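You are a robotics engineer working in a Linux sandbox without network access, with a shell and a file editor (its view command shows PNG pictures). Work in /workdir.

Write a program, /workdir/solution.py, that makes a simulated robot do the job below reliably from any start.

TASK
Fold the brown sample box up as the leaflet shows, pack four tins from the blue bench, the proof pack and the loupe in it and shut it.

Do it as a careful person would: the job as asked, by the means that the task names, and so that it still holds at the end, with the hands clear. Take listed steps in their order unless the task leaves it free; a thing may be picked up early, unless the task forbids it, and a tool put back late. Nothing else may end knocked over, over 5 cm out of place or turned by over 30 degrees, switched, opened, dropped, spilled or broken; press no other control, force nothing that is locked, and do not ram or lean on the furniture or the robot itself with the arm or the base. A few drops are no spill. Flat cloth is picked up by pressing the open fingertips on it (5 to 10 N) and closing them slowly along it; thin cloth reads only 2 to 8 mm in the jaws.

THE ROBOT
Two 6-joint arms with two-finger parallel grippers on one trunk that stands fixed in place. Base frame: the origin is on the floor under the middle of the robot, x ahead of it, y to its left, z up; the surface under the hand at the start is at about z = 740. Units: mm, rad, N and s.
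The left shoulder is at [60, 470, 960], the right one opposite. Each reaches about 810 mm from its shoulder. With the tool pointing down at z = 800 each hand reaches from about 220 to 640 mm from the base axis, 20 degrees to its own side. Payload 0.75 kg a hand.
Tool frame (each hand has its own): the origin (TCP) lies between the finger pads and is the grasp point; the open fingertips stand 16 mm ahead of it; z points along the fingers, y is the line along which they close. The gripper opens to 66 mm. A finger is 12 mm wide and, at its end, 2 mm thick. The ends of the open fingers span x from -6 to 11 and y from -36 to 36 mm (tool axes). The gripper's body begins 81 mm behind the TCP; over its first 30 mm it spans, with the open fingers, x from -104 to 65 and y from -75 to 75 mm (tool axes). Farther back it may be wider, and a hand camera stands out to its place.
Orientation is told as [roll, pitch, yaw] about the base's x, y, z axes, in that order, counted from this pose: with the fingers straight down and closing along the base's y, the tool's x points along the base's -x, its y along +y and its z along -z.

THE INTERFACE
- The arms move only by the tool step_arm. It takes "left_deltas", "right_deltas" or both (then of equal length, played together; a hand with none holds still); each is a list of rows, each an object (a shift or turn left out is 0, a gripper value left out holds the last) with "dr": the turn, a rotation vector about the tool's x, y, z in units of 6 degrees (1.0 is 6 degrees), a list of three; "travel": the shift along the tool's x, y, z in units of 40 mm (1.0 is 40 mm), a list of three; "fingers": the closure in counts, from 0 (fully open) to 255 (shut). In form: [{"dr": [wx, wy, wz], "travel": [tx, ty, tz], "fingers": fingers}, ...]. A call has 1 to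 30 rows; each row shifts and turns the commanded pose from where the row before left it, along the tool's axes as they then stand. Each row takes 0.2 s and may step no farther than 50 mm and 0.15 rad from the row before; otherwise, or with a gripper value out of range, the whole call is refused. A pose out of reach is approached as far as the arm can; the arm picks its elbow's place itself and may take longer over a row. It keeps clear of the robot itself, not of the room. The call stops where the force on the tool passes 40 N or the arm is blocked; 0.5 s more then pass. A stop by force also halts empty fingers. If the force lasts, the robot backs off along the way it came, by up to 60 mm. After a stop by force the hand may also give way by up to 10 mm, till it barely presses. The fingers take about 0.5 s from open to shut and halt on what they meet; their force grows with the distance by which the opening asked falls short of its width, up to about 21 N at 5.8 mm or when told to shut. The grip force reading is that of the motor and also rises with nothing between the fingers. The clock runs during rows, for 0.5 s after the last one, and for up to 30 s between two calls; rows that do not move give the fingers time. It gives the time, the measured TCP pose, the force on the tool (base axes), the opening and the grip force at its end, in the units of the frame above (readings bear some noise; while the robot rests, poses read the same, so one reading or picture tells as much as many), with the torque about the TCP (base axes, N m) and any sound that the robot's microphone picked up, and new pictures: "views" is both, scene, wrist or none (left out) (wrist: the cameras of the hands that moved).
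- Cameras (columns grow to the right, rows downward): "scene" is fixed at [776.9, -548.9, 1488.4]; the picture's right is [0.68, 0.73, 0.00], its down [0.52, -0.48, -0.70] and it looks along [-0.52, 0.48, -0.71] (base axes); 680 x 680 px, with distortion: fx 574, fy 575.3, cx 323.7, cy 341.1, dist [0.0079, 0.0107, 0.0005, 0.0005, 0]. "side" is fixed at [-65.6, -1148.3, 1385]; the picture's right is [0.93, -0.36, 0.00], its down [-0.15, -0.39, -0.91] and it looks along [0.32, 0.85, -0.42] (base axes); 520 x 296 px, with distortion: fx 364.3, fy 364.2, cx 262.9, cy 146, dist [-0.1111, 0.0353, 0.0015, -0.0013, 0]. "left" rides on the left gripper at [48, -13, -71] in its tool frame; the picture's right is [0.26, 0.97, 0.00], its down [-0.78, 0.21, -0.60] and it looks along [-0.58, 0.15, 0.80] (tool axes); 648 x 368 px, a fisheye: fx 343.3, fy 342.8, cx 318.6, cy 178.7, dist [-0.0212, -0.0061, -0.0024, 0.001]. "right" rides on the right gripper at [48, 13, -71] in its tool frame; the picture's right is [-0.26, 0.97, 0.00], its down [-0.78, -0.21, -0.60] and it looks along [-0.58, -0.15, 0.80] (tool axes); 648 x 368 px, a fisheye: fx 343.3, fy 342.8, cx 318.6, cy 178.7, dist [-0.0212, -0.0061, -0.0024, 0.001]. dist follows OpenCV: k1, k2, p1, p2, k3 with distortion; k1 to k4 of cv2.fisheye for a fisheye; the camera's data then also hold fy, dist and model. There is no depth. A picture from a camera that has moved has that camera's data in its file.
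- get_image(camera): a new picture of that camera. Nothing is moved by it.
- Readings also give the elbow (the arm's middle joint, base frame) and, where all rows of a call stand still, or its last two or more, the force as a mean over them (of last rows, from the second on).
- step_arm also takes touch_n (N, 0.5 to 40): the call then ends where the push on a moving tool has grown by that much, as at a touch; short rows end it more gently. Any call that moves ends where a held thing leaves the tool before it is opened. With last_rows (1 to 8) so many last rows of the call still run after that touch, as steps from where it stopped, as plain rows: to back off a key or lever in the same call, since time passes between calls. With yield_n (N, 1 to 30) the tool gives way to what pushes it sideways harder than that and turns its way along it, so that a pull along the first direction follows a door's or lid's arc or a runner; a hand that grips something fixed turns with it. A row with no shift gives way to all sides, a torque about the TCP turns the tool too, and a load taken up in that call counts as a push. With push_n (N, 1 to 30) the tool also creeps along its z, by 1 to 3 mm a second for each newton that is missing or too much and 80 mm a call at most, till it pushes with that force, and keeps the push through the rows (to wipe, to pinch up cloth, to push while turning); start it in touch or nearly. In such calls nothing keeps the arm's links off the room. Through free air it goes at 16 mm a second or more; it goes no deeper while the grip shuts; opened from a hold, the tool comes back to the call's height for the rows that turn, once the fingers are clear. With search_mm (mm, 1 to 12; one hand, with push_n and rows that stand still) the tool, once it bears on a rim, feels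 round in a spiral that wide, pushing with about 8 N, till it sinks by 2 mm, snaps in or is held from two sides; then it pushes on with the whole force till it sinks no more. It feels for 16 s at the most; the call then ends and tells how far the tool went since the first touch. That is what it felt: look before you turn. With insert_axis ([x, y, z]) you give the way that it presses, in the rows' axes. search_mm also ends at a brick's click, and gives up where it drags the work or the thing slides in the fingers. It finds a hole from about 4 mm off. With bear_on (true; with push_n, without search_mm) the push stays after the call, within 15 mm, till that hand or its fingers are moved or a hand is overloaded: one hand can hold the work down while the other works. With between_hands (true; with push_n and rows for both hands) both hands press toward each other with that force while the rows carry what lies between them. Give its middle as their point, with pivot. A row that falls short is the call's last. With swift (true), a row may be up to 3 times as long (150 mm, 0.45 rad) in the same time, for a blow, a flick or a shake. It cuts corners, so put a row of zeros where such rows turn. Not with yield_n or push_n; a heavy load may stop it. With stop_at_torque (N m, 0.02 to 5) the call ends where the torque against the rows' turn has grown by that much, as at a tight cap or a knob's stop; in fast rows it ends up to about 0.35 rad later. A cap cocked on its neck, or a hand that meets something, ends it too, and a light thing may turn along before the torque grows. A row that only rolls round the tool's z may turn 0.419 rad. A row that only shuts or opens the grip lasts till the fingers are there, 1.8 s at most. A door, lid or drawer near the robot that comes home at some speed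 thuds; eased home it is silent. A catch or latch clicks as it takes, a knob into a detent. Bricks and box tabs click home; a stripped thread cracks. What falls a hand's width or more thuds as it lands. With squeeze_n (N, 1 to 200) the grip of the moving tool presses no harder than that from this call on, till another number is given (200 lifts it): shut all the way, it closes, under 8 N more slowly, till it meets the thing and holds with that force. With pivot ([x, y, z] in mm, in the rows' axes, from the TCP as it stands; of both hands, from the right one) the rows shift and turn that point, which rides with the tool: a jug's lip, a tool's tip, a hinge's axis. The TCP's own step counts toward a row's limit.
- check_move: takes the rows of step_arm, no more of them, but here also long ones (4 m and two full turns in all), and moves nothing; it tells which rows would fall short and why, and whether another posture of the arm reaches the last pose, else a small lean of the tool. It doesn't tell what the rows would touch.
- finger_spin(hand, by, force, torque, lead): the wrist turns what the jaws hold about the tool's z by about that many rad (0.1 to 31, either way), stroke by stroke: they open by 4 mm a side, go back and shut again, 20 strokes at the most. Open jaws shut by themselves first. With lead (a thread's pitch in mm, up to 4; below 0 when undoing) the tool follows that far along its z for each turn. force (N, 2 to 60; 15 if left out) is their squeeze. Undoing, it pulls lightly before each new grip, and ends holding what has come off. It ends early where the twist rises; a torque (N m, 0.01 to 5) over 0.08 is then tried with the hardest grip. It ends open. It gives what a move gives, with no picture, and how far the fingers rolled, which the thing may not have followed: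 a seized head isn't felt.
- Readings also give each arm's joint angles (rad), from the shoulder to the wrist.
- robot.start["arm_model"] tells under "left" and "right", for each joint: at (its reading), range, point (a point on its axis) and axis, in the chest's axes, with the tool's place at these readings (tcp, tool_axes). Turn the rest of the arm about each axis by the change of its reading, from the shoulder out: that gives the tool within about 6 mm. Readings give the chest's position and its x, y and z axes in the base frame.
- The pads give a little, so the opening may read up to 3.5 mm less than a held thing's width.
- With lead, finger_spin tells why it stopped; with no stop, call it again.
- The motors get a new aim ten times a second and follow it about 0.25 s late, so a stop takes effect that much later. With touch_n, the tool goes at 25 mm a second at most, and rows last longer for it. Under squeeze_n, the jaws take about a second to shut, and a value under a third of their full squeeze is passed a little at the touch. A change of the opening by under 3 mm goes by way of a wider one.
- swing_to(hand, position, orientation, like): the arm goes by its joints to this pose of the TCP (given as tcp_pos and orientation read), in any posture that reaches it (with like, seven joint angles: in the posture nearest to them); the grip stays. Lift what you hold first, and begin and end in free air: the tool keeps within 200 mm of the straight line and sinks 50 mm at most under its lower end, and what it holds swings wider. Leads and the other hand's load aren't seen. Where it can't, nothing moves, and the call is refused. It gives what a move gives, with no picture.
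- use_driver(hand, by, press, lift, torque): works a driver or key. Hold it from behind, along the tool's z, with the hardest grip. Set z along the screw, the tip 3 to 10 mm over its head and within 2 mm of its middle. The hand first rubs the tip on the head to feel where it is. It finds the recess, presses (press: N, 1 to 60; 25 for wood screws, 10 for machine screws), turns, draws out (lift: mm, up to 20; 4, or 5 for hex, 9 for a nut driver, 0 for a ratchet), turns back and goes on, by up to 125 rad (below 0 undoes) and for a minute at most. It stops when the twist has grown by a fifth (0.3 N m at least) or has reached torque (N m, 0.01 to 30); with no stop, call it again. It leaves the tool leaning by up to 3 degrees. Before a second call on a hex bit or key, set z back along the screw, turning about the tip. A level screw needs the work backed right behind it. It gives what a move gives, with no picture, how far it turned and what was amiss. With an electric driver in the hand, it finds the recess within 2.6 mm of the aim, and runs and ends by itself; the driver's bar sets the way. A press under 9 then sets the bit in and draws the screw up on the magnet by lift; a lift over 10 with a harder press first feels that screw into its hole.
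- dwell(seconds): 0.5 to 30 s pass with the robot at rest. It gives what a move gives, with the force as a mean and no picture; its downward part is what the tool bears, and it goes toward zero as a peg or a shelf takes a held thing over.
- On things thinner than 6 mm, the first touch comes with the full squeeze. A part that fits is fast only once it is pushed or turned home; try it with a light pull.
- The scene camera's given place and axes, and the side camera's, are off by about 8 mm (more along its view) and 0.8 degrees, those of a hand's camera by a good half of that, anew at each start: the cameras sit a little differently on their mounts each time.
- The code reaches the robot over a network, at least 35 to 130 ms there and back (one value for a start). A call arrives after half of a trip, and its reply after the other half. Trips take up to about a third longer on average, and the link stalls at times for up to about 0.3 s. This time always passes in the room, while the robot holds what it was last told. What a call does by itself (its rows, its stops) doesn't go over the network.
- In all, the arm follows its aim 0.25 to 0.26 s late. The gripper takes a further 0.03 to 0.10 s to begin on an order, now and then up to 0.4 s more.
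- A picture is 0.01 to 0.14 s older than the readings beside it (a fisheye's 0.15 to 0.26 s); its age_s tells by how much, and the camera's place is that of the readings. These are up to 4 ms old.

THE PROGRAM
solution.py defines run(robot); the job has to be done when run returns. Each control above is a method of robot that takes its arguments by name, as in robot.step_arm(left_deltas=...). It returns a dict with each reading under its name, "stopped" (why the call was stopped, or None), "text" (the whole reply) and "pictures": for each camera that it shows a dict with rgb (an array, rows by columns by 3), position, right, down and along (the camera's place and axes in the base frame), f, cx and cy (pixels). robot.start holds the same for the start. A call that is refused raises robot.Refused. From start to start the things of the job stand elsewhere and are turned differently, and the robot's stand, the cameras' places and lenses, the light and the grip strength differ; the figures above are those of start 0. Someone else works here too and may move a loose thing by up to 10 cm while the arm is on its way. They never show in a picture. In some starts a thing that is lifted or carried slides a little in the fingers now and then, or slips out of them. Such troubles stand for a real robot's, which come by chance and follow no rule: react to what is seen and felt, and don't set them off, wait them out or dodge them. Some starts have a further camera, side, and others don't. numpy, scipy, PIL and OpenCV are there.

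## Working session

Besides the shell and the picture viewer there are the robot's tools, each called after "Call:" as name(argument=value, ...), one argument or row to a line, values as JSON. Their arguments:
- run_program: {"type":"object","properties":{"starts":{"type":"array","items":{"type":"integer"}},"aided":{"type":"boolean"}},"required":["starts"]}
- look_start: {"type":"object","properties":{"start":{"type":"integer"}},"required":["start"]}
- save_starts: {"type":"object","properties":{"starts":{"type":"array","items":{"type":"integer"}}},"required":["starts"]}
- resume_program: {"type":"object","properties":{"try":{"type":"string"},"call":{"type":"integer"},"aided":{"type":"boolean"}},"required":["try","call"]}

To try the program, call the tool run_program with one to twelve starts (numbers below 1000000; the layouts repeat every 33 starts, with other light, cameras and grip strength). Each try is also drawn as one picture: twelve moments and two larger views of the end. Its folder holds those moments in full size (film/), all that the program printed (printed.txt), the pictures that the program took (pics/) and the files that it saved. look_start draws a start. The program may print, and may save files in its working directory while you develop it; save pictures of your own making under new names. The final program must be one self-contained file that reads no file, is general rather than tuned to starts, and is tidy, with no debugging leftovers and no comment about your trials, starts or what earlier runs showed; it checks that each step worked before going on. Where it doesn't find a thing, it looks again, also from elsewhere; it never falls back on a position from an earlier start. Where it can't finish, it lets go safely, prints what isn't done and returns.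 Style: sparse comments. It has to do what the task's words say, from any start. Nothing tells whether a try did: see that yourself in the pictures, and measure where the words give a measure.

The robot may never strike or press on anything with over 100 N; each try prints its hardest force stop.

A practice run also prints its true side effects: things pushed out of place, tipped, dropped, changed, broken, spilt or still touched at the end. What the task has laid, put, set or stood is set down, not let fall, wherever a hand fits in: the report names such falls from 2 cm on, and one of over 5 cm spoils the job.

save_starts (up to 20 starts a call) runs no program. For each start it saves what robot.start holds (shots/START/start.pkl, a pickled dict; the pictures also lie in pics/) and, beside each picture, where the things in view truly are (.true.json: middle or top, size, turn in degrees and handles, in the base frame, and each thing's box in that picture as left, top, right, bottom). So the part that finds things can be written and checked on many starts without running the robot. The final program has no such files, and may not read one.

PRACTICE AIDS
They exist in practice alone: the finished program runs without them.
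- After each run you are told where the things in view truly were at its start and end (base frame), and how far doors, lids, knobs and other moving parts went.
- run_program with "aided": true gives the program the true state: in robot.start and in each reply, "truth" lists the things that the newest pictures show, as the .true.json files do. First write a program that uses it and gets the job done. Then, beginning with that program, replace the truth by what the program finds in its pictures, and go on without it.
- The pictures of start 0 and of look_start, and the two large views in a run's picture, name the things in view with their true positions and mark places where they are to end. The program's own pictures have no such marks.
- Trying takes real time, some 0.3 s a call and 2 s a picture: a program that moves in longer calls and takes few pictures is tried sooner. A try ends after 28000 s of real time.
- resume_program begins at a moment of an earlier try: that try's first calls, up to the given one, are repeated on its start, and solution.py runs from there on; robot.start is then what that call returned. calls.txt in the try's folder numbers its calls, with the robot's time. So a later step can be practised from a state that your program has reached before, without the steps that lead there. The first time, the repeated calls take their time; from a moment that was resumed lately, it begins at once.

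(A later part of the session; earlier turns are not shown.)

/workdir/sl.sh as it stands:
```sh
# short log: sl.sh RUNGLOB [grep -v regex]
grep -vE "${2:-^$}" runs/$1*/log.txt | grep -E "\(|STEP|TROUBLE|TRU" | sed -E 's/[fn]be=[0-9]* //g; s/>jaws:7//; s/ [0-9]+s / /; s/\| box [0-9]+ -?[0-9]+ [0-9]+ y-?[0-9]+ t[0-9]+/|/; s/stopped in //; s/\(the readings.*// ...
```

Call:
run_program(
  starts=[200,203,206,209,212,215,218,221,224,228],
  aided=true,
)

```text
start 200: the program ran to its end; ended at 1153 s after 548 calls; force stops 0; side effects: none; picture: runs/077_start200/film.png
truly, at the start (base frame, mm): brown sample box middle [408.0, -155.0, 741.0], turned 12.0 degrees; tin middle [461.0, -379.0, 749.0], turned 87.0 degrees; brown sample box inside top [407.0, -153.0, 743.0], turned 12.0 degrees; tin middle [566.0, 175.0, 749.0], turned 107.0 degrees; tin middle [488.0, 224.0, 749.0], turned 70.0 degrees; tin middle [540.0, -393.0, 749.0], turned -76.0 degrees; proof pack middle [336.0, -404.0, 749.0], turned 86.0 degrees; loupe middle [338.0, 214.0, 749.0], turned 172.0 degrees; brown sample box left front ear middle [315.0, -285.0, 741.0], turned to -0.0 degrees (shut 90.0, open 0.0); brown sample box wall top middle [436.0, -282.0, 741.0], turned to -0.0 degrees (shut 90.0, open 0.0); brown sample box inner wall middle [441.0, -307.0, 741.0], turned to 0.0 degrees (shut 90.0, open 0.0); brown sample box lid middle [364.0, 43.0, 741.0], turned to 0.0 degrees (shut 90.0, open 0.0); brown sample box front wall middle [430.0, -257.0, 741.0], turned to -0.0 degrees (shut 90.0, open 0.0); brown sample box back wall middle [385.0, -53.0, 741.0], turned to -0.0 degrees (shut 90.0, open 0.0); brown sample box left lid wing middle [257.0, 23.0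, 741.0], turned to 0.0 degrees (shut 90.0, open 0.0); brown sample box lid flap middle [344.0, 136.0, 741.0], turned to 0.0 degrees (shut 90.0, open 0.0)
truly, at the end (base frame, mm): brown sample box middle [369.0, -14.0, 741.0], turned -1.0 degrees; tin middle [321.0, 25.0, 752.0], turned 34.0 degrees; brown sample box inside top [369.0, -12.0, 743.0], turned -1.0 degrees; tin middle [423.0, -35.0, 752.0], turned 83.0 degrees; tin middle [310.0, -31.0, 752.0], turned -86.0 degrees; tin middle [371.0, 14.0, 752.0], turned 50.0 degrees; proof pack middle [371.0, -41.0, 752.0], turned 89.0 degrees; loupe middle [420.0, 20.0, 752.0], turned 122.0 degrees; brown sample box wall top middle [367.0, -92.0, 787.0], turned to 89.5 degrees (shut 90.0, open 0.0); scrap tray middle [460.0, 425.0, 752.0], turned -93.0 degrees; brown sample box front wall middle [367.0, -96.0, 764.0], turned to 89.3 degrees (shut 90.0, open 0.0); brown sample box inner wall middle [367.0, -89.0, 764.0], turned to 89.6 degrees (shut 90.0, open 0.0); brown sample box left front ear middle [299.0, -91.0, 764.0], turned to 89.6 degrees (shut 90.0, open 0.0); brown sample box lid flap middle [368.0, -85.0, 762.0], turned to 88.3 degrees (shut 90.0, open 0.0); brown sample box right front ear middle [435.0, -93.0, 764.0], turned to 89.6 degrees (shut 90.0, open 0.0); brown sample box back wall middle [370.0, 68.0, 764.0], turned to 90.5 degrees (shut 90.0, open 0.0)
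truly, parts that move: brown sample box left front ear turns from 90 (shut) to 0 (open) degrees: -0 at the start, -26.6 to 109.1 on the way, 89.6 at the end; brown sample box wall top turns from 90 (shut) to 0 (open) degrees: -0 at the start, -0 to 96.9 on the way, 89.5 at the end; brown sample box inner wall turns from 90 (shut) to 0 (open) degrees: 0 at the start, 0 to 109.9 on the way, 89.6 at the end; brown sample box lid turns from 90 (shut) to 0 (open) degrees: 0 at the start, -6.2 to 92 on the way, 92 at the end; brown sample box front wall turns from 90 (shut) to 0 (open) degrees: -0 at the start, -0 to 90.5 on the way, 89.3 at the end; brown sample box back wall turns from 90 (shut) to 0 (open) degrees: -0 at the start, -1.1 to 90.6 on the way, 90.5 at the end; brown sample box left lid wing turns from 90 (shut) to 0 (open) degrees: 0 at the start, 0 to 135.3 on the way, 87.6 at the end; brown sample box lid flap turns from 90 (shut) to 0 (open) degrees: 0 at the start, -24.1 to 129.3 on the way, 88.3 at the end
END OK 1153 s

start 203: the program ran to its end; ended at 1141 s after 521 calls; force stops 0; side effects: none; picture: runs/077_start203/film.png
truly, at the start (base frame, mm): brown sample box middle [344.0, 69.0, 741.0], turned -27.0 degrees; tin middle [412.0, -143.0, 749.0], turned 97.0 degrees; brown sample box inside top [344.0, 70.0, 743.0], turned -27.0 degrees; tin middle [535.0, 429.0, 749.0], turned 126.0 degrees; tin middle [482.0, -207.0, 749.0], turned -85.0 degrees; tin middle [289.0, 405.0, 749.0], turned 49.0 degrees; proof pack middle [305.0, -250.0, 749.0], turned -128.0 degrees; loupe middle [433.0, 432.0, 749.0], turned -152.0 degrees; brown sample box front wall middle [296.0, -24.0, 741.0], turned to 0.0 degrees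 (shut 90.0, open 0.0); brown sample box wall top middle [284.0, -47.0, 741.0], turned to 0.0 degrees (shut 90.0, open 0.0); brown sample box right front ear middle [401.0, -80.0, 741.0], turned to 0.0 degrees (shut 90.0, open 0.0); brown sample box inner wall middle [272.0, -69.0, 741.0], turned to 0.0 degrees (shut 90.0, open 0.0); brown sample box right side middle [450.0, 14.0, 741.0], turned to 0.0 degrees (shut 90.0, open 0.0); brown sample box left front ear middle [189.0, 28.0, 741.0], turned to -0.0 degrees (shut 90.0, open 0.0); brown sample box left side middle [238.0, 123.0, 741.0], turned to 0.0 degrees (shut 90.0, open 0.0); brown sample box back wall middle [391.0, 162.0, 741.0], turned to -0.0 degrees (shut 90.0, open 0.0)
truly, at the end (base frame, mm): brown sample box middle [377.0, -14.0, 741.0], turned 0.0 degrees; tin middle [431.0, -33.0, 752.0], turned 83.0 degrees; brown sample box inside top [377.0, -12.0, 743.0], turned 0.0 degrees; tin middle [322.0, -31.0, 752.0], turned -98.0 degrees; tin middle [376.0, 22.0, 752.0], turned -6.0 degrees; tin middle [329.0, 19.0, 752.0], turned 175.0 degrees; proof pack middle [379.0, -39.0, 752.0], turned -90.0 degrees; loupe middle [429.0, 23.0, 752.0], turned 179.0 degrees; brown sample box wall top middle [377.0, -92.0, 787.0], turned to 89.9 degrees (shut 90.0, open 0.0); brown sample box front wall middle [377.0, -96.0, 764.0], turned to 89.3 degrees (shut 90.0, open 0.0); brown sample box inner wall middle [377.0, -89.0, 764.0], turned to 89.2 degrees (shut 90.0, open 0.0); brown sample box left front ear middle [309.0, -92.0, 764.0], turned to 89.6 degrees (shut 90.0, open 0.0); brown sample box lid flap middle [377.0, -85.0, 762.0], turned to 88.0 degrees (shut 90.0, open 0.0); brown sample box right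 front ear middle [445.0, -92.0, 764.0], turned to 89.6 degrees (shut 90.0, open 0.0); brown sample box back wall middle [377.0, 68.0, 764.0], turned to 90.2 degrees (shut 90.0, open 0.0); brown sample box left back ear middle [306.0, 64.0, 764.0], turned to 90.0 degrees (shut 90.0, open 0.0)
truly, parts that move: brown sample box front wall turns from 90 (shut) to 0 (open) degrees: 0 at the start, -0.1 to 90.5 on the way, 89.3 at the end; brown sample box wall top turns from 90 (shut) to 0 (open) degrees: 0 at the start, 0 to 97.3 on the way, 89.9 at the end; brown sample box right front ear turns from 90 (shut) to 0 (open) degrees: 0 at the start, -11.4 to 107.3 on the way, 89.6 at the end; brown sample box inner wall turns from 90 (shut) to 0 (open) degrees: 0 at the start, 0 to 109.5 on the way, 89.2 at the end; brown sample box right side turns from 90 (shut) to 0 (open) degrees: 0 at the start, -0.1 to 139.9 on the way, 89.2 at the end; brown sample box left front ear turns from 90 (shut) to 0 (open) degrees: -0 at the start, -30.5 to 106.6 on the way, 89.6 at the end; brown sample box left side turns from 90 (shut) to 0 (open) degrees: 0 at the start, 0 to 147.2 on the way, 89.8 at the end; brown sample box back wall turns from 90 (shut) to 0 (open) degrees: -0 at the start, -1 to 90.6 on the way, 90.2 at the end
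Could not pack thing 5 of 6: the loupe is not in the jaws
END OK 1141 s

start 206: the program ran to its end; ended at 1083 s after 479 calls; force stops 0; side effects: none; picture: runs/077_start206/film.png
truly, at the start (base frame, mm): brown sample box middle [436.0, 38.0, 741.0], turned -1.0 degrees; tin middle [524.0, -239.0, 749.0], turned -79.0 degrees; brown sample box inside top [436.0, 40.0, 743.0], turned -1.0 degrees; tin middle [450.0, -228.0, 749.0], turned -77.0 degrees; tin middle [379.0, 418.0, 749.0], turned -120.0 degrees; tin middle [461.0, 431.0, 749.0], turned -23.0 degrees; proof pack middle [374.0, -276.0, 749.0], turned 5.0 degrees; loupe middle [685.0, 339.0, 749.0], turned 85.0 degrees; brown sample box left lid wing middle [330.0, 246.0, 741.0], turned to 0.0 degrees (shut 90.0, open 0.0); brown sample box left back ear middle [319.0, 144.0, 741.0], turned to 0.0 degrees (shut 90.0, open 0.0); brown sample box lid middle [439.0, 241.0, 741.0], turned to 0.0 degrees (shut 90.0, open 0.0); brown sample box back wall middle [437.0, 142.0, 741.0], turned to -0.0 degrees (shut 90.0, open 0.0); brown sample box left front ear middle [315.0, -67.0, 741.0], turned to -0.0 degrees (shut 90.0, open 0.0); brown sample box lid flap middle [441.0, 336.0, 741.0], turned to 0.0 degrees (shut 90.0, open 0.0); brown sample box left side middle [317.0, 40.0, 741.0], turned to 0.0 degrees (shut 90.0, open 0.0); brown sample box right lid wing middle [548.0, 242.0, 741.0], turned to 0.0 degrees (shut 90.0, open 0.0)
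truly, at the end (base frame, mm): brown sample box middle [378.0, -15.0, 741.0], turned -1.0 degrees; tin middle [436.0, -38.0, 752.0], turned -76.0 degrees; brown sample box inside top [378.0, -14.0, 743.0], turned -1.0 degrees; tin middle [323.0, -35.0, 752.0], turned -76.0 degrees; tin middle [379.0, 18.0, 752.0], turned -62.0 degrees; tin middle [333.0, 28.0, 752.0], turned -48.0 degrees; proof pack middle [379.0, -44.0, 752.0], turned 91.0 degrees; brown sample box wall top middle [377.0, -94.0, 787.0], turned to 89.1 degrees (shut 90.0, open 0.0); brown sample box front wall middle [377.0, -97.0, 764.0], turned to 89.3 degrees (shut 90.0, open 0.0); brown sample box inner wall middle [377.0, -90.0, 765.0], turned to 89.9 degrees (shut 90.0, open 0.0); brown sample box left front ear middle [309.0, -93.0, 764.0], turned to 89.6 degrees (shut 90.0, open 0.0); brown sample box lid flap middle [377.0, -86.0, 762.0], turned to 86.5 degrees (shut 90.0, open 0.0); brown sample box right front ear middle [445.0, -95.0, 764.0], turned to 89.6 degrees (shut 90.0, open 0.0); brown sample box back wall middle [379.0, 67.0, 764.0], turned to 89.0 degrees (shut 90.0, open 0.0); brown sample box left back ear middle [308.0, 64.0, 764.0], turned to 90.0 degrees (shut 90.0, open 0.0); brown sample box right back ear middle [450.0, 62.0, 764.0], turned to 89.5 degrees (shut 90.0, open 0.0)
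truly, parts that move: brown sample box left lid wing turns from 90 (shut) to 0 (open) degrees: 0 at the start, 0 to 136.3 on the way, 87.4 at the end; brown sample box left back ear turns from 90 (shut) to 0 (open) degrees: 0 at the start, -37.8 to 154.9 on the way, 90 at the end; brown sample box lid turns from 90 (shut) to 0 (open) degrees: 0 at the start, -7.7 to 93.5 on the way, 93.5 at the end; brown sample box back wall turns from 90 (shut) to 0 (open) degrees: -0 at the start, -0.6 to 90.6 on the way, 89 at the end; brown sample box left front ear turns from 90 (shut) to 0 (open) degrees: -0 at the start, -37.9 to 107.8 on the way, 89.6 at the end; brown sample box lid flap turns from 90 (shut) to 0 (open) degrees: 0 at the start, -26.1 to 130.5 on the way, 86.5 at the end; brown sample box left side turns from 90 (shut) to 0 (open) degrees: 0 at the start, 0 to 148.9 on the way, 89.7 at the end; brown sample box right lid wing turns from 90 (shut) to 0 (open) degrees: 0 at the start, -0.4 to 135.4 on the way, 86.9 at the end
Could not pack thing 3 of 6: the tin is not in the jaws
END OK 1083 s

start 209: the program ran to its end; ended at 1133 s after 519 calls; force stops 0; side effects: none; picture: runs/077_start209/film.png
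truly, at the start (base frame, mm): brown sample box middle [426.0, -23.0, 741.0], turned 12.0 degrees; tin middle [287.0, -207.0, 749.0], turned -165.0 degrees; brown sample box inside top [425.0, -22.0, 743.0], turned 12.0 degrees; tin middle [501.0, 380.0, 749.0], turned 177.0 degrees; tin middle [336.0, 400.0, 749.0], turned -159.0 degrees; tin middle [391.0, -278.0, 749.0], turned 81.0 degrees; proof pack middle [535.0, -268.0, 749.0], turned -69.0 degrees; loupe middle [561.0, 234.0, 749.0], turned -39.0 degrees; brown sample box left side middle [309.0, -47.0, 741.0], turned to 0.0 degrees (shut 90.0, open 0.0); brown sample box left front ear middle [331.0, -152.0, 741.0], turned to -0.0 degrees (shut 90.0, open 0.0); brown sample box front wall middle [447.0, -125.0, 741.0], turned to -0.0 degrees (shut 90.0, open 0.0); brown sample box wall top middle [452.0, -151.0, 741.0], turned to -0.0 degrees (shut 90.0, open 0.0); brown sample box left lid wing middle [277.0, 156.0, 741.0], turned to 0.0 degrees (shut 90.0, open 0.0); brown sample box lid middle [384.0, 176.0, 741.0], turned to 0.0 degrees (shut 90.0, open 0.0); brown sample box left back ear middle [288.0, 54.0, 741.0], turned to 0.0 degrees (shut 90.0, open 0.0); brown sample box back wall middle [405.0, 79.0, 741.0], turned to -0.0 degrees (shut 90.0, open 0.0)
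truly, at the end (base frame, mm): brown sample box middle [371.0, -27.0, 741.0], turned 0.0 degrees; tin middle [310.0, -50.0, 752.0], turned -178.0 degrees; brown sample box inside top [371.0, -25.0, 743.0], turned 0.0 degrees; tin middle [424.0, -50.0, 752.0], turned 71.0 degrees; tin middle [415.0, 11.0, 752.0], turned -129.0 degrees; tin middle [324.0, 5.0, 752.0], turned 148.0 degrees; proof pack middle [372.0, -51.0, 752.0], turned -90.0 degrees; loupe middle [369.0, 6.0, 752.0], turned -88.0 degrees; brown sample box wall top middle [371.0, -106.0, 786.0], turned to 93.5 degrees (shut 90.0, open 0.0); brown sample box front wall middle [371.0, -109.0, 764.0], turned to 89.4 degrees (shut 90.0, open 0.0); brown sample box inner wall middle [371.0, -102.0, 764.0], turned to 85.6 degrees (shut 90.0, open 0.0); brown sample box left front ear middle [303.0, -106.0, 764.0], turned to 89.6 degrees (shut 90.0, open 0.0); brown sample box lid flap middle [371.0, -97.0, 762.0], turned to 85.3 degrees (shut 90.0, open 0.0); brown sample box right front ear middle [439.0, -105.0, 764.0], turned to 89.6 degrees (shut 90.0, open 0.0); brown sample box back wall middle [370.0, 55.0, 764.0], turned to 88.0 degrees (shut 90.0, open 0.0); brown sample box left back ear middle [299.0, 51.0, 764.0], turned to 89.5 degrees (shut 90.0, open 0.0)
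truly, parts that move: brown sample box left side turns from 90 (shut) to 0 (open) degrees: 0 at the start, 0 to 147.5 on the way, 89.8 at the end; brown sample box left front ear turns from 90 (shut) to 0 (open) degrees: -0 at the start, -31.9 to 108.6 on the way, 89.6 at the end; brown sample box front wall turns from 90 (shut) to 0 (open) degrees: -0 at the start, -0 to 90.5 on the way, 89.4 at the end; brown sample box wall top turns from 90 (shut) to 0 (open) degrees: -0 at the start, -0 to 97.3 on the way, 93.5 at the end; brown sample box left lid wing turns from 90 (shut) to 0 (open) degrees: 0 at the start, -0.1 to 136.4 on the way, 87.5 at the end; brown sample box lid turns from 90 (shut) to 0 (open) degrees: 0 at the start, -8 to 94.4 on the way, 94.4 at the end; brown sample box left back ear turns from 90 (shut) to 0 (open) degrees: 0 at the start, -31.9 to 154.9 on the way, 89.5 at the end; brown sample box back wall turns from 90 (shut) to 0 (open) degrees: -0 at the start, -0.7 to 90.6 on the way, 88 at the end
Could not pack thing 1 of 6: the proof pack is not in the jaws
END OK 1133 s

start 212: the program ran to its end; ended at 1088 s after 501 calls; force stops 0; side effects: none; picture: runs/077_start212/film.png
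truly, at the start (base frame, mm): brown sample box middle [407.0, -69.0, 741.0], turned -13.0 degrees; tin middle [337.0, 352.0, 749.0], turned -23.0 degrees; brown sample box inside top [407.0, -68.0, 743.0], turned -13.0 degrees; tin middle [374.0, -312.0, 749.0], turned 44.0 degrees; tin middle [596.0, 328.0, 749.0], turned 92.0 degrees; tin middle [578.0, -182.0, 749.0], turned 164.0 degrees; proof pack middle [457.0, -314.0, 749.0], turned -156.0 degrees; loupe middle [494.0, 315.0, 749.0], turned 31.0 degrees; brown sample box left front ear middle [266.0, -146.0, 741.0], turned to -0.0 degrees (shut 90.0, open 0.0); brown sample box front wall middle [383.0, -171.0, 741.0], turned to -0.0 degrees (shut 90.0, open 0.0); brown sample box wall top middle [377.0, -196.0, 741.0], turned to -0.0 degrees (shut 90.0, open 0.0); brown sample box left side middle [291.0, -42.0, 741.0], turned to 0.0 degrees (shut 90.0, open 0.0); brown sample box inner wall middle [371.0, -221.0, 741.0], turned to 0.0 degrees (shut 90.0, open 0.0); brown sample box right front ear middle [498.0, -201.0, 741.0], turned to -0.0 degrees (shut 90.0, open 0.0); brown sample box left back ear middle [315.0, 59.0, 741.0], turned to 0.0 degrees (shut 90.0, open 0.0); brown sample box back wall middle [431.0, 32.0, 741.0], turned to -0.0 degrees (shut 90.0, open 0.0)
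truly, at the end (base frame, mm): brown sample box middle [376.0, -16.0, 741.0], turned 0.0 degrees; tin middle [435.0, -43.0, 752.0], turned 115.0 degrees; brown sample box inside top [376.0, -15.0, 743.0], turned 0.0 degrees; tin middle [319.0, -38.0, 752.0], turned 27.0 degrees; tin middle [425.0, 18.0, 752.0], turned -41.0 degrees; tin middle [331.0, 22.0, 752.0], turned 67.0 degrees; proof pack middle [376.0, -45.0, 752.0], turned -90.0 degrees; loupe middle [377.0, 13.0, 752.0], turned -23.0 degrees; brown sample box wall top middle [376.0, -95.0, 787.0], turned to 89.3 degrees (shut 90.0, open 0.0); brown sample box front wall middle [376.0, -98.0, 764.0], turned to 89.3 degrees (shut 90.0, open 0.0); brown sample box inner wall middle [376.0, -91.0, 764.0], turned to 89.8 degrees (shut 90.0, open 0.0); brown sample box left front ear middle [308.0, -95.0, 764.0], turned to 89.6 degrees (shut 90.0, open 0.0); brown sample box lid flap middle [376.0, -88.0, 762.0], turned to 88.3 degrees (shut 90.0, open 0.0); brown sample box right front ear middle [444.0, -94.0, 764.0], turned to 89.6 degrees (shut 90.0, open 0.0); brown sample box back wall middle [375.0, 65.0, 764.0], turned to 90.5 degrees (shut 90.0, open 0.0); brown sample box left back ear middle [304.0, 62.0, 764.0], turned to 90.0 degrees (shut 90.0, open 0.0)
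truly, parts that move: brown sample box left front ear turns from 90 (shut) to 0 (open) degrees: -0 at the start, -27.9 to 110 on the way, 89.6 at the end; brown sample box front wall turns from 90 (shut) to 0 (open) degrees: -0 at the start, -0 to 90.5 on the way, 89.3 at the end; brown sample box wall top turns from 90 (shut) to 0 (open) degrees: -0 at the start, -0 to 96.5 on the way, 89.3 at the end; brown sample box left side turns from 90 (shut) to 0 (open) degrees: 0 at the start, 0 to 146.4 on the way, 89.5 at the end; brown sample box inner wall turns from 90 (shut) to 0 (open) degrees: 0 at the start, 0 to 104.2 on the way, 89.8 at the end; brown sample box right front ear turns from 90 (shut) to 0 (open) degrees: -0 at the start, -10.5 to 109.2 on the way, 89.6 at the end; brown sample box left back ear turns from 90 (shut) to 0 (open) degrees: 0 at the start, -27.9 to 154.6 on the way, 90 at the end; brown sample box back wall turns from 90 (shut) to 0 (open) degrees: -0 at the start, -0.1 to 90.6 on the way, 90.5 at the end
Could not make room round the blank: stopped in row 2 (left hand): the held thing left the tool; the commanded pose is now the measured one
END OK 1088 s

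start 215: the program ran to its end; ended at 1124 s after 531 calls; force stops 0; side effects: none; picture: runs/077_start215/film.png
truly, at the start (base frame, mm): brown sample box middle [398.0, -122.0, 741.0], turned -6.0 degrees; tin middle [323.0, -345.0, 749.0], turned -79.0 degrees; brown sample box inside top [398.0, -121.0, 743.0], turned -6.0 degrees; tin middle [513.0, 227.0, 749.0], turned -86.0 degrees; tin middle [359.0, 281.0, 749.0], turned -176.0 degrees; tin middle [610.0, -427.0, 749.0], turned 117.0 degrees; proof pack middle [546.0, -340.0, 749.0], turned 50.0 degrees; loupe middle [424.0, 268.0, 749.0], turned -111.0 degrees; brown sample box left lid wing middle [310.0, 94.0, 741.0], turned to 0.0 degrees (shut 90.0, open 0.0); brown sample box lid middle [419.0, 80.0, 741.0], turned to 0.0 degrees (shut 90.0, open 0.0); brown sample box left back ear middle [290.0, -7.0, 741.0], turned to 0.0 degrees (shut 90.0, open 0.0); brown sample box lid flap middle [428.0, 174.0, 741.0], turned to 0.0 degrees (shut 90.0, open 0.0); brown sample box back wall middle [409.0, -19.0, 741.0], turned to -0.0 degrees (shut 90.0, open 0.0); brown sample box wall top middle [385.0, -252.0, 741.0], turned to -0.0 degrees (shut 90.0, open 0.0); brown sample box front wall middle [388.0, -226.0, 741.0], turned to -0.0 degrees (shut 90.0, open 0.0); brown sample box inner wall middle [382.0, -277.0, 741.0], turned to 0.0 degrees (shut 90.0, open 0.0)
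truly, at the end (base frame, mm): brown sample box middle [362.0, -13.0, 741.0], turned 1.0 degrees; tin middle [314.0, 22.0, 752.0], turned 95.0 degrees; brown sample box inside top [362.0, -11.0, 743.0], turned 1.0 degrees; tin middle [362.0, 15.0, 752.0], turned -145.0 degrees; tin middle [309.0, -35.0, 752.0], turned -94.0 degrees; tin middle [420.0, -36.0, 752.0], turned 113.0 degrees; proof pack middle [361.0, -40.0, 752.0], turned 91.0 degrees; loupe middle [412.0, 18.0, 752.0], turned -120.0 degrees; brown sample box wall top middle [363.0, -91.0, 786.0], turned to 91.9 degrees (shut 90.0, open 0.0); brown sample box front wall middle [363.0, -95.0, 764.0], turned to 89.4 degrees (shut 90.0, open 0.0); scrap tray middle [460.0, 425.0, 752.0], turned -93.0 degrees; brown sample box inner wall middle [363.0, -87.0, 764.0], turned to 87.2 degrees (shut 90.0, open 0.0); brown sample box left front ear middle [296.0, -93.0, 764.0], turned to 89.6 degrees (shut 90.0, open 0.0); brown sample box lid flap middle [363.0, -84.0, 762.0], turned to 88.2 degrees (shut 90.0, open 0.0); brown sample box right front ear middle [432.0, -90.0, 764.0], turned to 89.6 degrees (shut 90.0, open 0.0); brown sample box back wall middle [360.0, 69.0, 764.0], turned to 90.4 degrees (shut 90.0, open 0.0)
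truly, parts that move: brown sample box left lid wing turns from 90 (shut) to 0 (open) degrees: 0 at the start, 0 to 136.5 on the way, 87.8 at the end; brown sample box lid turns from 90 (shut) to 0 (open) degrees: 0 at the start, -8.2 to 92.1 on the way, 92.1 at the end; brown sample box left back ear turns from 90 (shut) to 0 (open) degrees: 0 at the start, -28 to 154.7 on the way, 90 at the end; brown sample box lid flap turns from 90 (shut) to 0 (open) degrees: 0 at the start, -28.5 to 130.2 on the way, 88.2 at the end; brown sample box back wall turns from 90 (shut) to 0 (open) degrees: -0 at the start, -0.1 to 90.6 on the way, 90.4 at the end; brown sample box wall top turns from 90 (shut) to 0 (open) degrees: -0 at the start, -0 to 96.9 on the way, 91.9 at the end; brown sample box front wall turns from 90 (shut) to 0 (open) degrees: -0 at the start, -0 to 91.5 on the way, 89.4 at the end; brown sample box inner wall turns from 90 (shut) to 0 (open) degrees: 0 at the start, 0 to 109.9 on the way, 87.2 at the end
END OK 1124 s

start 218: the program ran to its end; ended at 1064 s after 482 calls; force stops 0; side effects: none; picture: runs/077_start218/film.png
truly, at the start (base frame, mm): brown sample box middle [476.0, -22.0, 741.0], turned -7.0 degrees; tin middle [632.0, -251.0, 749.0], turned -47.0 degrees; brown sample box inside top [477.0, -21.0, 743.0], turned -7.0 degrees; tin middle [391.0, 330.0, 749.0], turned -139.0 degrees; tin middle [496.0, 389.0, 749.0], turned 113.0 degrees; tin middle [310.0, -238.0, 749.0], turned -164.0 degrees; proof pack middle [530.0, -261.0, 749.0], turned -64.0 degrees; loupe middle [389.0, 457.0, 749.0], turned 168.0 degrees; brown sample box left lid wing middle [393.0, 196.0, 741.0], turned to 0.0 degrees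 (shut 90.0, open 0.0); brown sample box left back ear middle [371.0, 95.0, 741.0], turned to 0.0 degrees (shut 90.0, open 0.0); brown sample box left front ear middle [345.0, -114.0, 741.0], turned to -0.0 degrees (shut 90.0, open 0.0); brown sample box lid middle [501.0, 179.0, 741.0], turned to 0.0 degrees (shut 90.0, open 0.0); brown sample box left side middle [358.0, -8.0, 741.0], turned to 0.0 degrees (shut 90.0, open 0.0); brown sample box lid flap middle [513.0, 273.0, 741.0], turned to 0.0 degrees (shut 90.0, open 0.0); brown sample box front wall middle [464.0, -126.0, 741.0], turned to -0.0 degrees (shut 90.0, open 0.0); brown sample box back wall middle [489.0, 81.0, 741.0], turned to -0.0 degrees (shut 90.0, open 0.0)
truly, at the end (base frame, mm): brown sample box middle [377.0, -17.0, 741.0], turned 1.0 degrees; tin middle [375.0, 12.0, 752.0], turned 156.0 degrees; brown sample box inside top [377.0, -15.0, 743.0], turned 1.0 degrees; tin middle [322.0, -40.0, 752.0], turned 173.0 degrees; tin middle [435.0, -43.0, 752.0], turned -72.0 degrees; tin middle [423.0, 15.0, 752.0], turned 90.0 degrees; proof pack middle [375.0, -48.0, 752.0], turned -89.0 degrees; loupe middle [329.0, 17.0, 752.0], turned 101.0 degrees; brown sample box wall top middle [379.0, -96.0, 787.0], turned to 89.4 degrees (shut 90.0, open 0.0); brown sample box front wall middle [379.0, -99.0, 764.0], turned to 89.3 degrees (shut 90.0, open 0.0); brown sample box inner wall middle [378.0, -92.0, 764.0], turned to 89.7 degrees (shut 90.0, open 0.0); brown sample box left front ear middle [310.0, -97.0, 764.0], turned to 89.6 degrees (shut 90.0, open 0.0); brown sample box lid flap middle [378.0, -88.0, 762.0], turned to 88.2 degrees (shut 90.0, open 0.0); brown sample box right front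 ear middle [447.0, -94.0, 764.0], turned to 89.6 degrees (shut 90.0, open 0.0); brown sample box back wall middle [375.0, 64.0, 764.0], turned to 90.4 degrees (shut 90.0, open 0.0); brown sample box left back ear middle [304.0, 60.0, 764.0], turned to 90.0 degrees (shut 90.0, open 0.0)
truly, parts that move: brown sample box left lid wing turns from 90 (shut) to 0 (open) degrees: 0 at the start, 0 to 135.7 on the way, 87.3 at the end; brown sample box left back ear turns from 90 (shut) to 0 (open) degrees: 0 at the start, -23 to 155.1 on the way, 90 at the end; brown sample box left front ear turns from 90 (shut) to 0 (open) degrees: -0 at the start, -23.1 to 106.5 on the way, 89.6 at the end; brown sample box lid turns from 90 (shut) to 0 (open) degrees: 0 at the start, -7.3 to 92.1 on the way, 92.1 at the end; brown sample box left side turns from 90 (shut) to 0 (open) degrees: 0 at the start, 0 to 144.3 on the way, 89.5 at the end; brown sample box lid flap turns from 90 (shut) to 0 (open) degrees: 0 at the start, -27.6 to 129.2 on the way, 88.2 at the end; brown sample box front wall turns from 90 (shut) to 0 (open) degrees: -0 at the start, -0 to 90.4 on the way, 89.3 at the end; brown sample box back wall turns from 90 (shut) to 0 (open) degrees: -0 at the start, -0.9 to 90.6 on the way, 90.4 at the end
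END OK 1064 s

start 221: the program ran to its end; ended at 1185 s after 529 calls; force stops 0; side effects: none; picture: runs/077_start221/film.png
truly, at the start (base frame, mm): brown sample box middle [390.0, -81.0, 741.0], turned 3.0 degrees; tin middle [562.0, -249.0, 749.0], turned 82.0 degrees; brown sample box inside top [390.0, -79.0, 743.0], turned 3.0 degrees; tin middle [317.0, -328.0, 749.0], turned -14.0 degrees; tin middle [313.0, 316.0, 749.0], turned 24.0 degrees; tin middle [543.0, 310.0, 749.0], turned 122.0 degrees; proof pack middle [430.0, -308.0, 749.0], turned -167.0 degrees; loupe middle [435.0, 284.0, 749.0], turned 123.0 degrees; brown sample box lid middle [379.0, 122.0, 741.0], turned to 0.0 degrees (shut 90.0, open 0.0); brown sample box lid flap middle [375.0, 217.0, 741.0], turned to 0.0 degrees (shut 90.0, open 0.0); brown sample box front wall middle [395.0, -185.0, 741.0], turned to -0.0 degrees (shut 90.0, open 0.0); brown sample box right lid wing middle [488.0, 131.0, 741.0], turned to 0.0 degrees (shut 90.0, open 0.0); brown sample box wall top middle [396.0, -211.0, 741.0], turned to -0.0 degrees (shut 90.0, open 0.0); brown sample box inner wall middle [398.0, -236.0, 741.0], turned to 0.0 degrees (shut 90.0, open 0.0); brown sample box left lid wing middle [270.0, 120.0, 741.0], turned to 0.0 degrees (shut 90.0, open 0.0); brown sample box back wall middle [384.0, 24.0, 741.0], turned to -0.0 degrees (shut 90.0, open 0.0)
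truly, at the end (base frame, mm): brown sample box middle [367.0, -26.0, 741.0], turned -2.0 degrees; tin middle [417.0, 2.0, 752.0], turned -50.0 degrees; brown sample box inside top [367.0, -24.0, 743.0], turned -2.0 degrees; tin middle [425.0, -54.0, 752.0], turned 51.0 degrees; tin middle [309.0, -46.0, 752.0], turned -34.0 degrees; tin middle [312.0, 7.0, 752.0], turned 158.0 degrees; proof pack middle [366.0, -53.0, 752.0], turned -92.0 degrees; loupe middle [367.0, 6.0, 752.0], turned -179.0 degrees; brown sample box wall top middle [364.0, -104.0, 787.0], turned to 90.6 degrees (shut 90.0, open 0.0); brown sample box front wall middle [364.0, -108.0, 764.0], turned to 89.3 degrees (shut 90.0, open 0.0); brown sample box inner wall middle [364.0, -101.0, 764.0], turned to 88.5 degrees (shut 90.0, open 0.0); brown sample box lid flap middle [365.0, -97.0, 762.0], turned to 86.6 degrees (shut 90.0, open 0.0); brown sample box right front ear middle [432.0, -106.0, 764.0], turned to 89.6 degrees (shut 90.0, open 0.0); brown sample box left front ear middle [296.0, -102.0, 764.0], turned to 89.6 degrees (shut 90.0, open 0.0); brown sample box back wall middle [370.0, 56.0, 764.0], turned to 89.1 degrees (shut 90.0, open 0.0); brown sample box left back ear middle [298.0, 55.0, 764.0], turned to 90.0 degrees (shut 90.0, open 0.0)
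truly, parts that move: brown sample box lid turns from 90 (shut) to 0 (open) degrees: 0 at the start, -6 to 93.4 on the way, 93.4 at the end; brown sample box lid flap turns from 90 (shut) to 0 (open) degrees: 0 at the start, -21.5 to 129.6 on the way, 86.6 at the end; brown sample box front wall turns from 90 (shut) to 0 (open) degrees: -0 at the start, -0 to 90.4 on the way, 89.3 at the end; brown sample box right lid wing turns from 90 (shut) to 0 (open) degrees: 0 at the start, 0 to 134.6 on the way, 87.1 at the end; brown sample box wall top turns from 90 (shut) to 0 (open) degrees: -0 at the start, -0 to 97.1 on the way, 90.6 at the end; brown sample box inner wall turns from 90 (shut) to 0 (open) degrees: 0 at the start, 0 to 109.8 on the way, 88.5 at the end; brown sample box left lid wing turns from 90 (shut) to 0 (open) degrees: 0 at the start, 0 to 134.2 on the way, 87.4 at the end; brown sample box back wall turns from 90 (shut) to 0 (open) degrees: -0 at the start, -0.1 to 90.6 on the way, 89.1 at the end
Could not pack thing 1 of 6: stopped in row 10 (right hand): the held thing left the tool; the commanded pose is now the measured one
END OK 1185 s

start 224: the program ran to its end; ended at 1177 s after 542 calls; force stops 0; side effects: none; picture: runs/077_start224/film.png
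truly, at the start (base frame, mm): brown sample box middle [440.0, -27.0, 741.0], turned 15.0 degrees; tin middle [475.0, 384.0, 749.0], turned 40.0 degrees; brown sample box inside top [440.0, -25.0, 743.0], turned 15.0 degrees; tin middle [585.0, 270.0, 749.0], turned -21.0 degrees; tin middle [435.0, -344.0, 749.0], turned 178.0 degrees; tin middle [561.0, -333.0, 749.0], turned -159.0 degrees; proof pack middle [544.0, -261.0, 749.0], turned 166.0 degrees; loupe middle [369.0, 351.0, 749.0], turned 67.0 degrees; brown sample box left front ear middle [354.0, -161.0, 741.0], turned to -0.0 degrees (shut 90.0, open 0.0); brown sample box inner wall middle [482.0, -177.0, 741.0], turned to 0.0 degrees (shut 90.0, open 0.0); brown sample box wall top middle [475.0, -152.0, 741.0], turned to -0.0 degrees (shut 90.0, open 0.0); brown sample box front wall middle [468.0, -127.0, 741.0], turned to -0.0 degrees (shut 90.0, open 0.0); brown sample box left lid wing middle [280.0, 143.0, 741.0], turned to 0.0 degrees (shut 90.0, open 0.0); brown sample box lid middle [386.0, 169.0, 741.0], turned to -0.0 degrees (shut 90.0, open 0.0); brown sample box left back ear middle [298.0, 42.0, 741.0], turned to 0.0 degrees (shut 90.0, open 0.0); brown sample box left side middle [325.0, -58.0, 741.0], turned to 0.0 degrees (shut 90.0, open 0.0)
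truly, at the end (base frame, mm): brown sample box middle [369.0, -26.0, 741.0], turned -6.0 degrees; tin middle [428.0, -49.0, 752.0], turned 178.0 degrees; brown sample box inside top [369.0, -24.0, 743.0], turned -6.0 degrees; tin middle [314.0, -41.0, 752.0], turned -170.0 degrees; tin middle [374.0, 9.0, 752.0], turned -92.0 degrees; tin middle [422.0, 4.0, 752.0], turned 6.0 degrees; proof pack middle [370.0, -47.0, 752.0], turned 85.0 degrees; loupe middle [324.0, 8.0, 752.0], turned 95.0 degrees; brown sample box wall top middle [361.0, -104.0, 786.0], turned to 94.2 degrees (shut 90.0, open 0.0); brown sample box front wall middle [361.0, -107.0, 764.0], turned to 89.4 degrees (shut 90.0, open 0.0); brown sample box inner wall middle [362.0, -100.0, 764.0], turned to 84.9 degrees (shut 90.0, open 0.0); brown sample box right front ear middle [429.0, -111.0, 764.0], turned to 89.6 degrees (shut 90.0, open 0.0); brown sample box lid flap middle [362.0, -97.0, 762.0], turned to 87.7 degrees (shut 90.0, open 0.0); brown sample box left front ear middle [293.0, -97.0, 764.0], turned to 89.6 degrees (shut 90.0, open 0.0); brown sample box back wall middle [377.0, 55.0, 764.0], turned to 90.0 degrees (shut 90.0, open 0.0); brown sample box left back ear middle [306.0, 59.0, 764.0], turned to 90.0 degrees (shut 90.0, open 0.0)
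truly, parts that move: brown sample box left front ear turns from 90 (shut) to 0 (open) degrees: -0 at the start, -29.8 to 109.8 on the way, 89.6 at the end; brown sample box inner wall turns from 90 (shut) to 0 (open) degrees: 0 at the start, 0 to 102.2 on the way, 84.9 at the end; brown sample box wall top turns from 90 (shut) to 0 (open) degrees: -0 at the start, -0 to 96.8 on the way, 94.2 at the end; brown sample box front wall turns from 90 (shut) to 0 (open) degrees: -0 at the start, -0 to 90.4 on the way, 89.4 at the end; brown sample box left lid wing turns from 90 (shut) to 0 (open) degrees: 0 at the start, 0 to 134.4 on the way, 87.4 at the end; brown sample box lid turns from 90 (shut) to 0 (open) degrees: -0 at the start, -8.5 to 92.5 on the way, 92.5 at the end; brown sample box left back ear turns from 90 (shut) to 0 (open) degrees: 0 at the start, -29.8 to 154.7 on the way, 90 at the end; brown sample box left side turns from 90 (shut) to 0 (open) degrees: 0 at the start, 0 to 147.1 on the way, 89.7 at the end
Could not make room round the blank: the loupe is gone from its place
Could not pack thing 6 of 6: the loupe is not seen in the box
END OK 1177 s

start 228: the program ran to its end; ended at 1177 s after 557 calls; force stops 0; side effects: none; picture: runs/077_start228/film.png
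truly, at the start (base frame, mm): brown sample box middle [350.0, -87.0, 741.0], turned -20.0 degrees; tin middle [528.0, 288.0, 749.0], turned -99.0 degrees; brown sample box inside top [350.0, -86.0, 743.0], turned -20.0 degrees; tin middle [381.0, 362.0, 749.0], turned -106.0 degrees; tin middle [535.0, -320.0, 749.0], turned 170.0 degrees; tin middle [287.0, -341.0, 749.0], turned 9.0 degrees; proof pack middle [397.0, -370.0, 749.0], turned 173.0 degrees; loupe middle [345.0, 275.0, 749.0], turned 163.0 degrees; brown sample box left lid wing middle [318.0, 144.0, 741.0], turned to 0.0 degrees (shut 90.0, open 0.0); brown sample box left back ear middle [274.0, 51.0, 741.0], turned to 0.0 degrees (shut 90.0, open 0.0); brown sample box lid middle [420.0, 104.0, 741.0], turned to 0.0 degrees (shut 90.0, open 0.0); brown sample box back wall middle [386.0, 11.0, 741.0], turned to -0.0 degrees (shut 90.0, open 0.0); brown sample box lid flap middle [452.0, 192.0, 741.0], turned to 0.0 degrees (shut 90.0, open 0.0); brown sample box left side middle [238.0, -46.0, 741.0], turned to 0.0 degrees (shut 90.0, open 0.0); brown sample box right lid wing middle [523.0, 69.0, 741.0], turned to 0.0 degrees (shut 90.0, open 0.0); brown sample box right back ear middle [497.0, -31.0, 741.0], turned to 0.0 degrees (shut 90.0, open 0.0)
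truly, at the end (base frame, mm): brown sample box middle [366.0, -26.0, 741.0], turned 0.0 degrees; tin middle [411.0, 14.0, 752.0], turned -112.0 degrees; brown sample box inside top [366.0, -24.0, 743.0], turned 0.0 degrees; tin middle [421.0, -50.0, 752.0], turned -12.0 degrees; tin middle [305.0, -46.0, 752.0], turned 162.0 degrees; tin middle [365.0, 5.0, 752.0], turned -165.0 degrees; proof pack middle [365.0, -48.0, 752.0], turned 178.0 degrees; loupe middle [319.0, 10.0, 752.0], turned -170.0 degrees; brown sample box wall top middle [366.0, -104.0, 787.0], turned to 90.3 degrees (shut 90.0, open 0.0); brown sample box front wall middle [366.0, -107.0, 764.0], turned to 89.3 degrees (shut 90.0, open 0.0); brown sample box inner wall middle [366.0, -100.0, 764.0], turned to 88.8 degrees (shut 90.0, open 0.0); brown sample box lid flap middle [366.0, -97.0, 762.0], turned to 87.6 degrees (shut 90.0, open 0.0); brown sample box left front ear middle [298.0, -104.0, 764.0], turned to 89.6 degrees (shut 90.0, open 0.0); brown sample box right front ear middle [434.0, -104.0, 764.0], turned to 89.6 degrees (shut 90.0, open 0.0); scrap tray middle [410.0, 475.0, 752.0], turned -93.0 degrees; brown sample box back wall middle [366.0, 56.0, 764.0], turned to 89.9 degrees (shut 90.0, open 0.0)
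truly, parts that move: brown sample box left lid wing turns from 90 (shut) to 0 (open) degrees: 0 at the start, 0 to 133.9 on the way, 87.3 at the end; brown sample box left back ear turns from 90 (shut) to 0 (open) degrees: 0 at the start, -24.4 to 153.9 on the way, 90 at the end; brown sample box lid turns from 90 (shut) to 0 (open) degrees: 0 at the start, -5.9 to 92.6 on the way, 92.6 at the end; brown sample box back wall turns from 90 (shut) to 0 (open) degrees: -0 at the start, -0 to 90.6 on the way, 89.9 at the end; brown sample box lid flap turns from 90 (shut) to 0 (open) degrees: 0 at the start, -23.9 to 128.9 on the way, 87.6 at the end; brown sample box left side turns from 90 (shut) to 0 (open) degrees: 0 at the start, 0 to 144.8 on the way, 89.6 at the end; brown sample box right lid wing turns from 90 (shut) to 0 (open) degrees: 0 at the start, 0 to 134.3 on the way, 87.2 at the end; brown sample box right back ear turns from 90 (shut) to 0 (open) degrees: 0 at the start, -13.8 to 152.3 on the way, 90 at the end
END OK 1177 s
```

```bash
cd /workdir; sh sl.sh 077_start206 "zzzz" | grep "THINGS\|TROUBLE\|STEP 1[4-9]" | cut -c1-200; echo; sh sl.sh 077_start224 "zzzz" | sed -n '/STEP 19/,/STEP 20/p' | cut -c1-170 | grep -v "scan\|retreat"
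```

```text
  THINGS t(462,424)0.93 t(379,412)0.92 t(445,-229)0.89 l(684,330)0.84 p(368,-277)0.72 t(517,-241)0.65 PACKED 
  THINGS t(462,424)0.93 t(379,412)0.92 t(445,-229)0.89 l(684,330)0.84 p(368,-277)0.72 t(517,-241)0.65 PACKED 
STEP 14 pack thing 1 of 6 call 301
  THINGS t(462,424)0.93 t(379,412)0.92 t(445,-229)0.89 l(684,330)0.84 t(517,-241)0.65 PACKED p(371,-33)0.79
STEP 15 pack thing 2 of 6 call 318
  THINGS t(462,424)0.93 t(379,412)0.92 l(684,330)0.84 t(517,-241)0.65 PACKED t(428,-27)0.96 p(371,-33)0.80
STEP 16 pack thing 3 of 6 call 338
  TROUBLE the tin is not in the jaws
  THINGS t(463,424)0.95 t(380,412)0.93 l(685,329)0.85 PACKED t(428,-27)0.96 t(317,-21)0.94 p(371,-33)0.82
STEP 17 pack thing 4 of 6 call 378
  THINGS t(463,424)0.95 l(685,329)0.85 PACKED t(372,26)0.90 t(315,-22)0.60 t(428,-28)0.56 p(363,-17)0.54
STEP 18 pack thing 5 of 6 call 397
  THINGS l(685,329)0.85 PACKED t(372,28)0.88 t(326,38)0.79 t(315,-22)0.60 t(428,-28)0.52 p(363,-17)0.48
STEP 19 pack thing 6 of 6 call 418
  THINGS  PACKED t(372,26)0.89 t(326,38)0.83 l(417,25)0.80 t(315,-22)0.60 p(363,-16)0.53 t(428,-28)0.52

STEP 19 pack thing 6 of 6 call 472
474 pack:16>pick:2 L(37,419,176) e(1.7,1.6,-1.6) F(12,-2,-1) w65.9
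475 pack:16>pick:3 L(37,419,71) e(0.2,2.1,-2.0) F(1,0,4) w65.9
476 pack:16>pick:15 L(36,421,32) e(0.1,1.1,-1.4) F(0,-1,5) w65.9
479 pack:16>pick:17 L(36,421,6) e(0.8,-1.5,1.8) F(2,-0,5) w65.9
480 pick:19>clamp:1 L(36,421,6) e(0.4,-1.5,0.9) F(-4,1,5) w38.0
481 pack:16>bring:17 L(36,421,21) e(-0.9,-1.3,0.6) F(0,-0,-8) w38.0
482 pack:16>bring:18 L(6,27,70) e(0.6,-2.1,0.4) F(13,-18,-4) w38.0
483 pack:16>bring:18 L(-48,27,70) e(0.7,-2.6,0.5) F(10,-17,-4) w38.0
484 pack:16>bring:19 L(-48,27,20) e(0.2,-1.4,0.4) F(0,-0,4) w38.0
486 pack:16>bring:19 L(-48,27,8) e(-0.8,0.7,0.8) F(-4,7,7) w38.0
487 pack:16>bring:19 L(-48,27,8) e(-0.9,0.7,0.8) F(2,-3,0) w47.0
488 pack:16>bring:19 L(-48,27,63) e(0.8,-0.5,0.6) F(1,-1,-7) w47.0
489 pack:16>bring:19 L(-48,27,178) e(1.2,-1.2,0.4) F(1,-3,-6) w47.0
490 locate:2>look:2 L(-88,37,175) e(1.7,0.6,-2.3) F(-1,0,3) w65.9
  LOC (369.4,-10.6,-2.0) back=25 ffe=90 flap=66 front=92 fs=90 fw=78 inner=90 nfe=90 ns=90 nw=79 top=90 mis 0.065 [177, 93]
  TRU box 371 -9 741 y-2 t0 back=26 inner=86 nfe=90 ns=90 nw=79 top=93
  TROUBLE the loupe is not seen in the box
  LOC (370.7,-10.6,-2.0) back=26 ffe=90 flap=66 front=92 fs=90 fw=78 inner=90 nfe=90 ns=89 nw=78 top=90 mis 0.061 [284, 167, 82]
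  TRU box 371 -9 741 y-2 t0 flap=75 front=89 fw=78 inner=86 nfe=90 nw=79 top=93
499 locate:2>look:2 R(-87,-23,175) e(-2.3,1.0,-1.6) F(-8,-13,-2) w65.9
  LOC (370.4,-10.6,-2.0) back=26 ffe=90 flap=66 front=90 fs=91 fw=80 inner=90 nfe=90 ns=90 nw=78 top=90 mis 0.009 [121, 187]
  TRU box 371 -9 741 y-2 t0 flap=75 front=89 inner=86 nfe=90 ns=90 top=93
  THINGS  PACKED t(315,-30)0.96 t(420,19)0.95 t(428,-32)0.95 l(323,18)0.92 t(371,21)0.92 p(371,-33)0.77
STEP 20 shut the lid call 502
```

View /workdir/runs/077_start206/film.png

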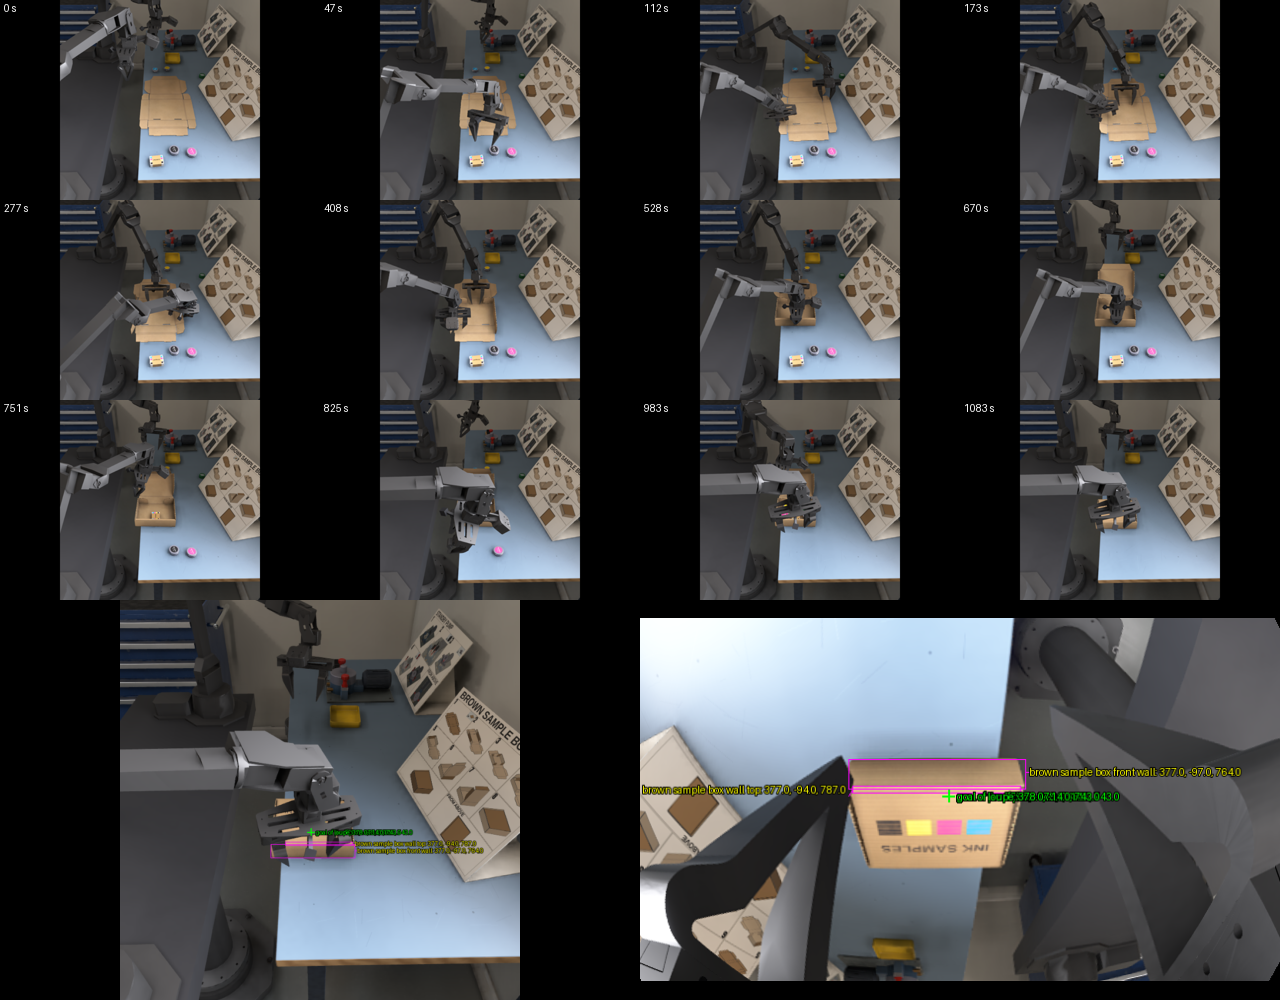

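```bash
cd /workdir && ls runs/077_start206/pics | grep png | tail -12 | tr '\n' ' '; python3 - <<'E'
import glob,cv2,numpy as np
f=sorted(glob.glob('/workdir/runs/077_start206/pics/*_left.png'))[-4:-2]
cv2.imwrite('/tmp/v.png',np.hstack([cv2.imread(x) for x in f]));print(f)
E
```

```text
454_scene.png 457_left.png 475_left.png 475_scene.png 476_left.png 476_right.png 476_scene.png 494_right.png 494_scene.png 515_left.png 515_right.png 515_scene.png ['/workdir/runs/077_start206/pics/457_left.png', '/workdir/runs/077_start206/pics/475_left.png']
```

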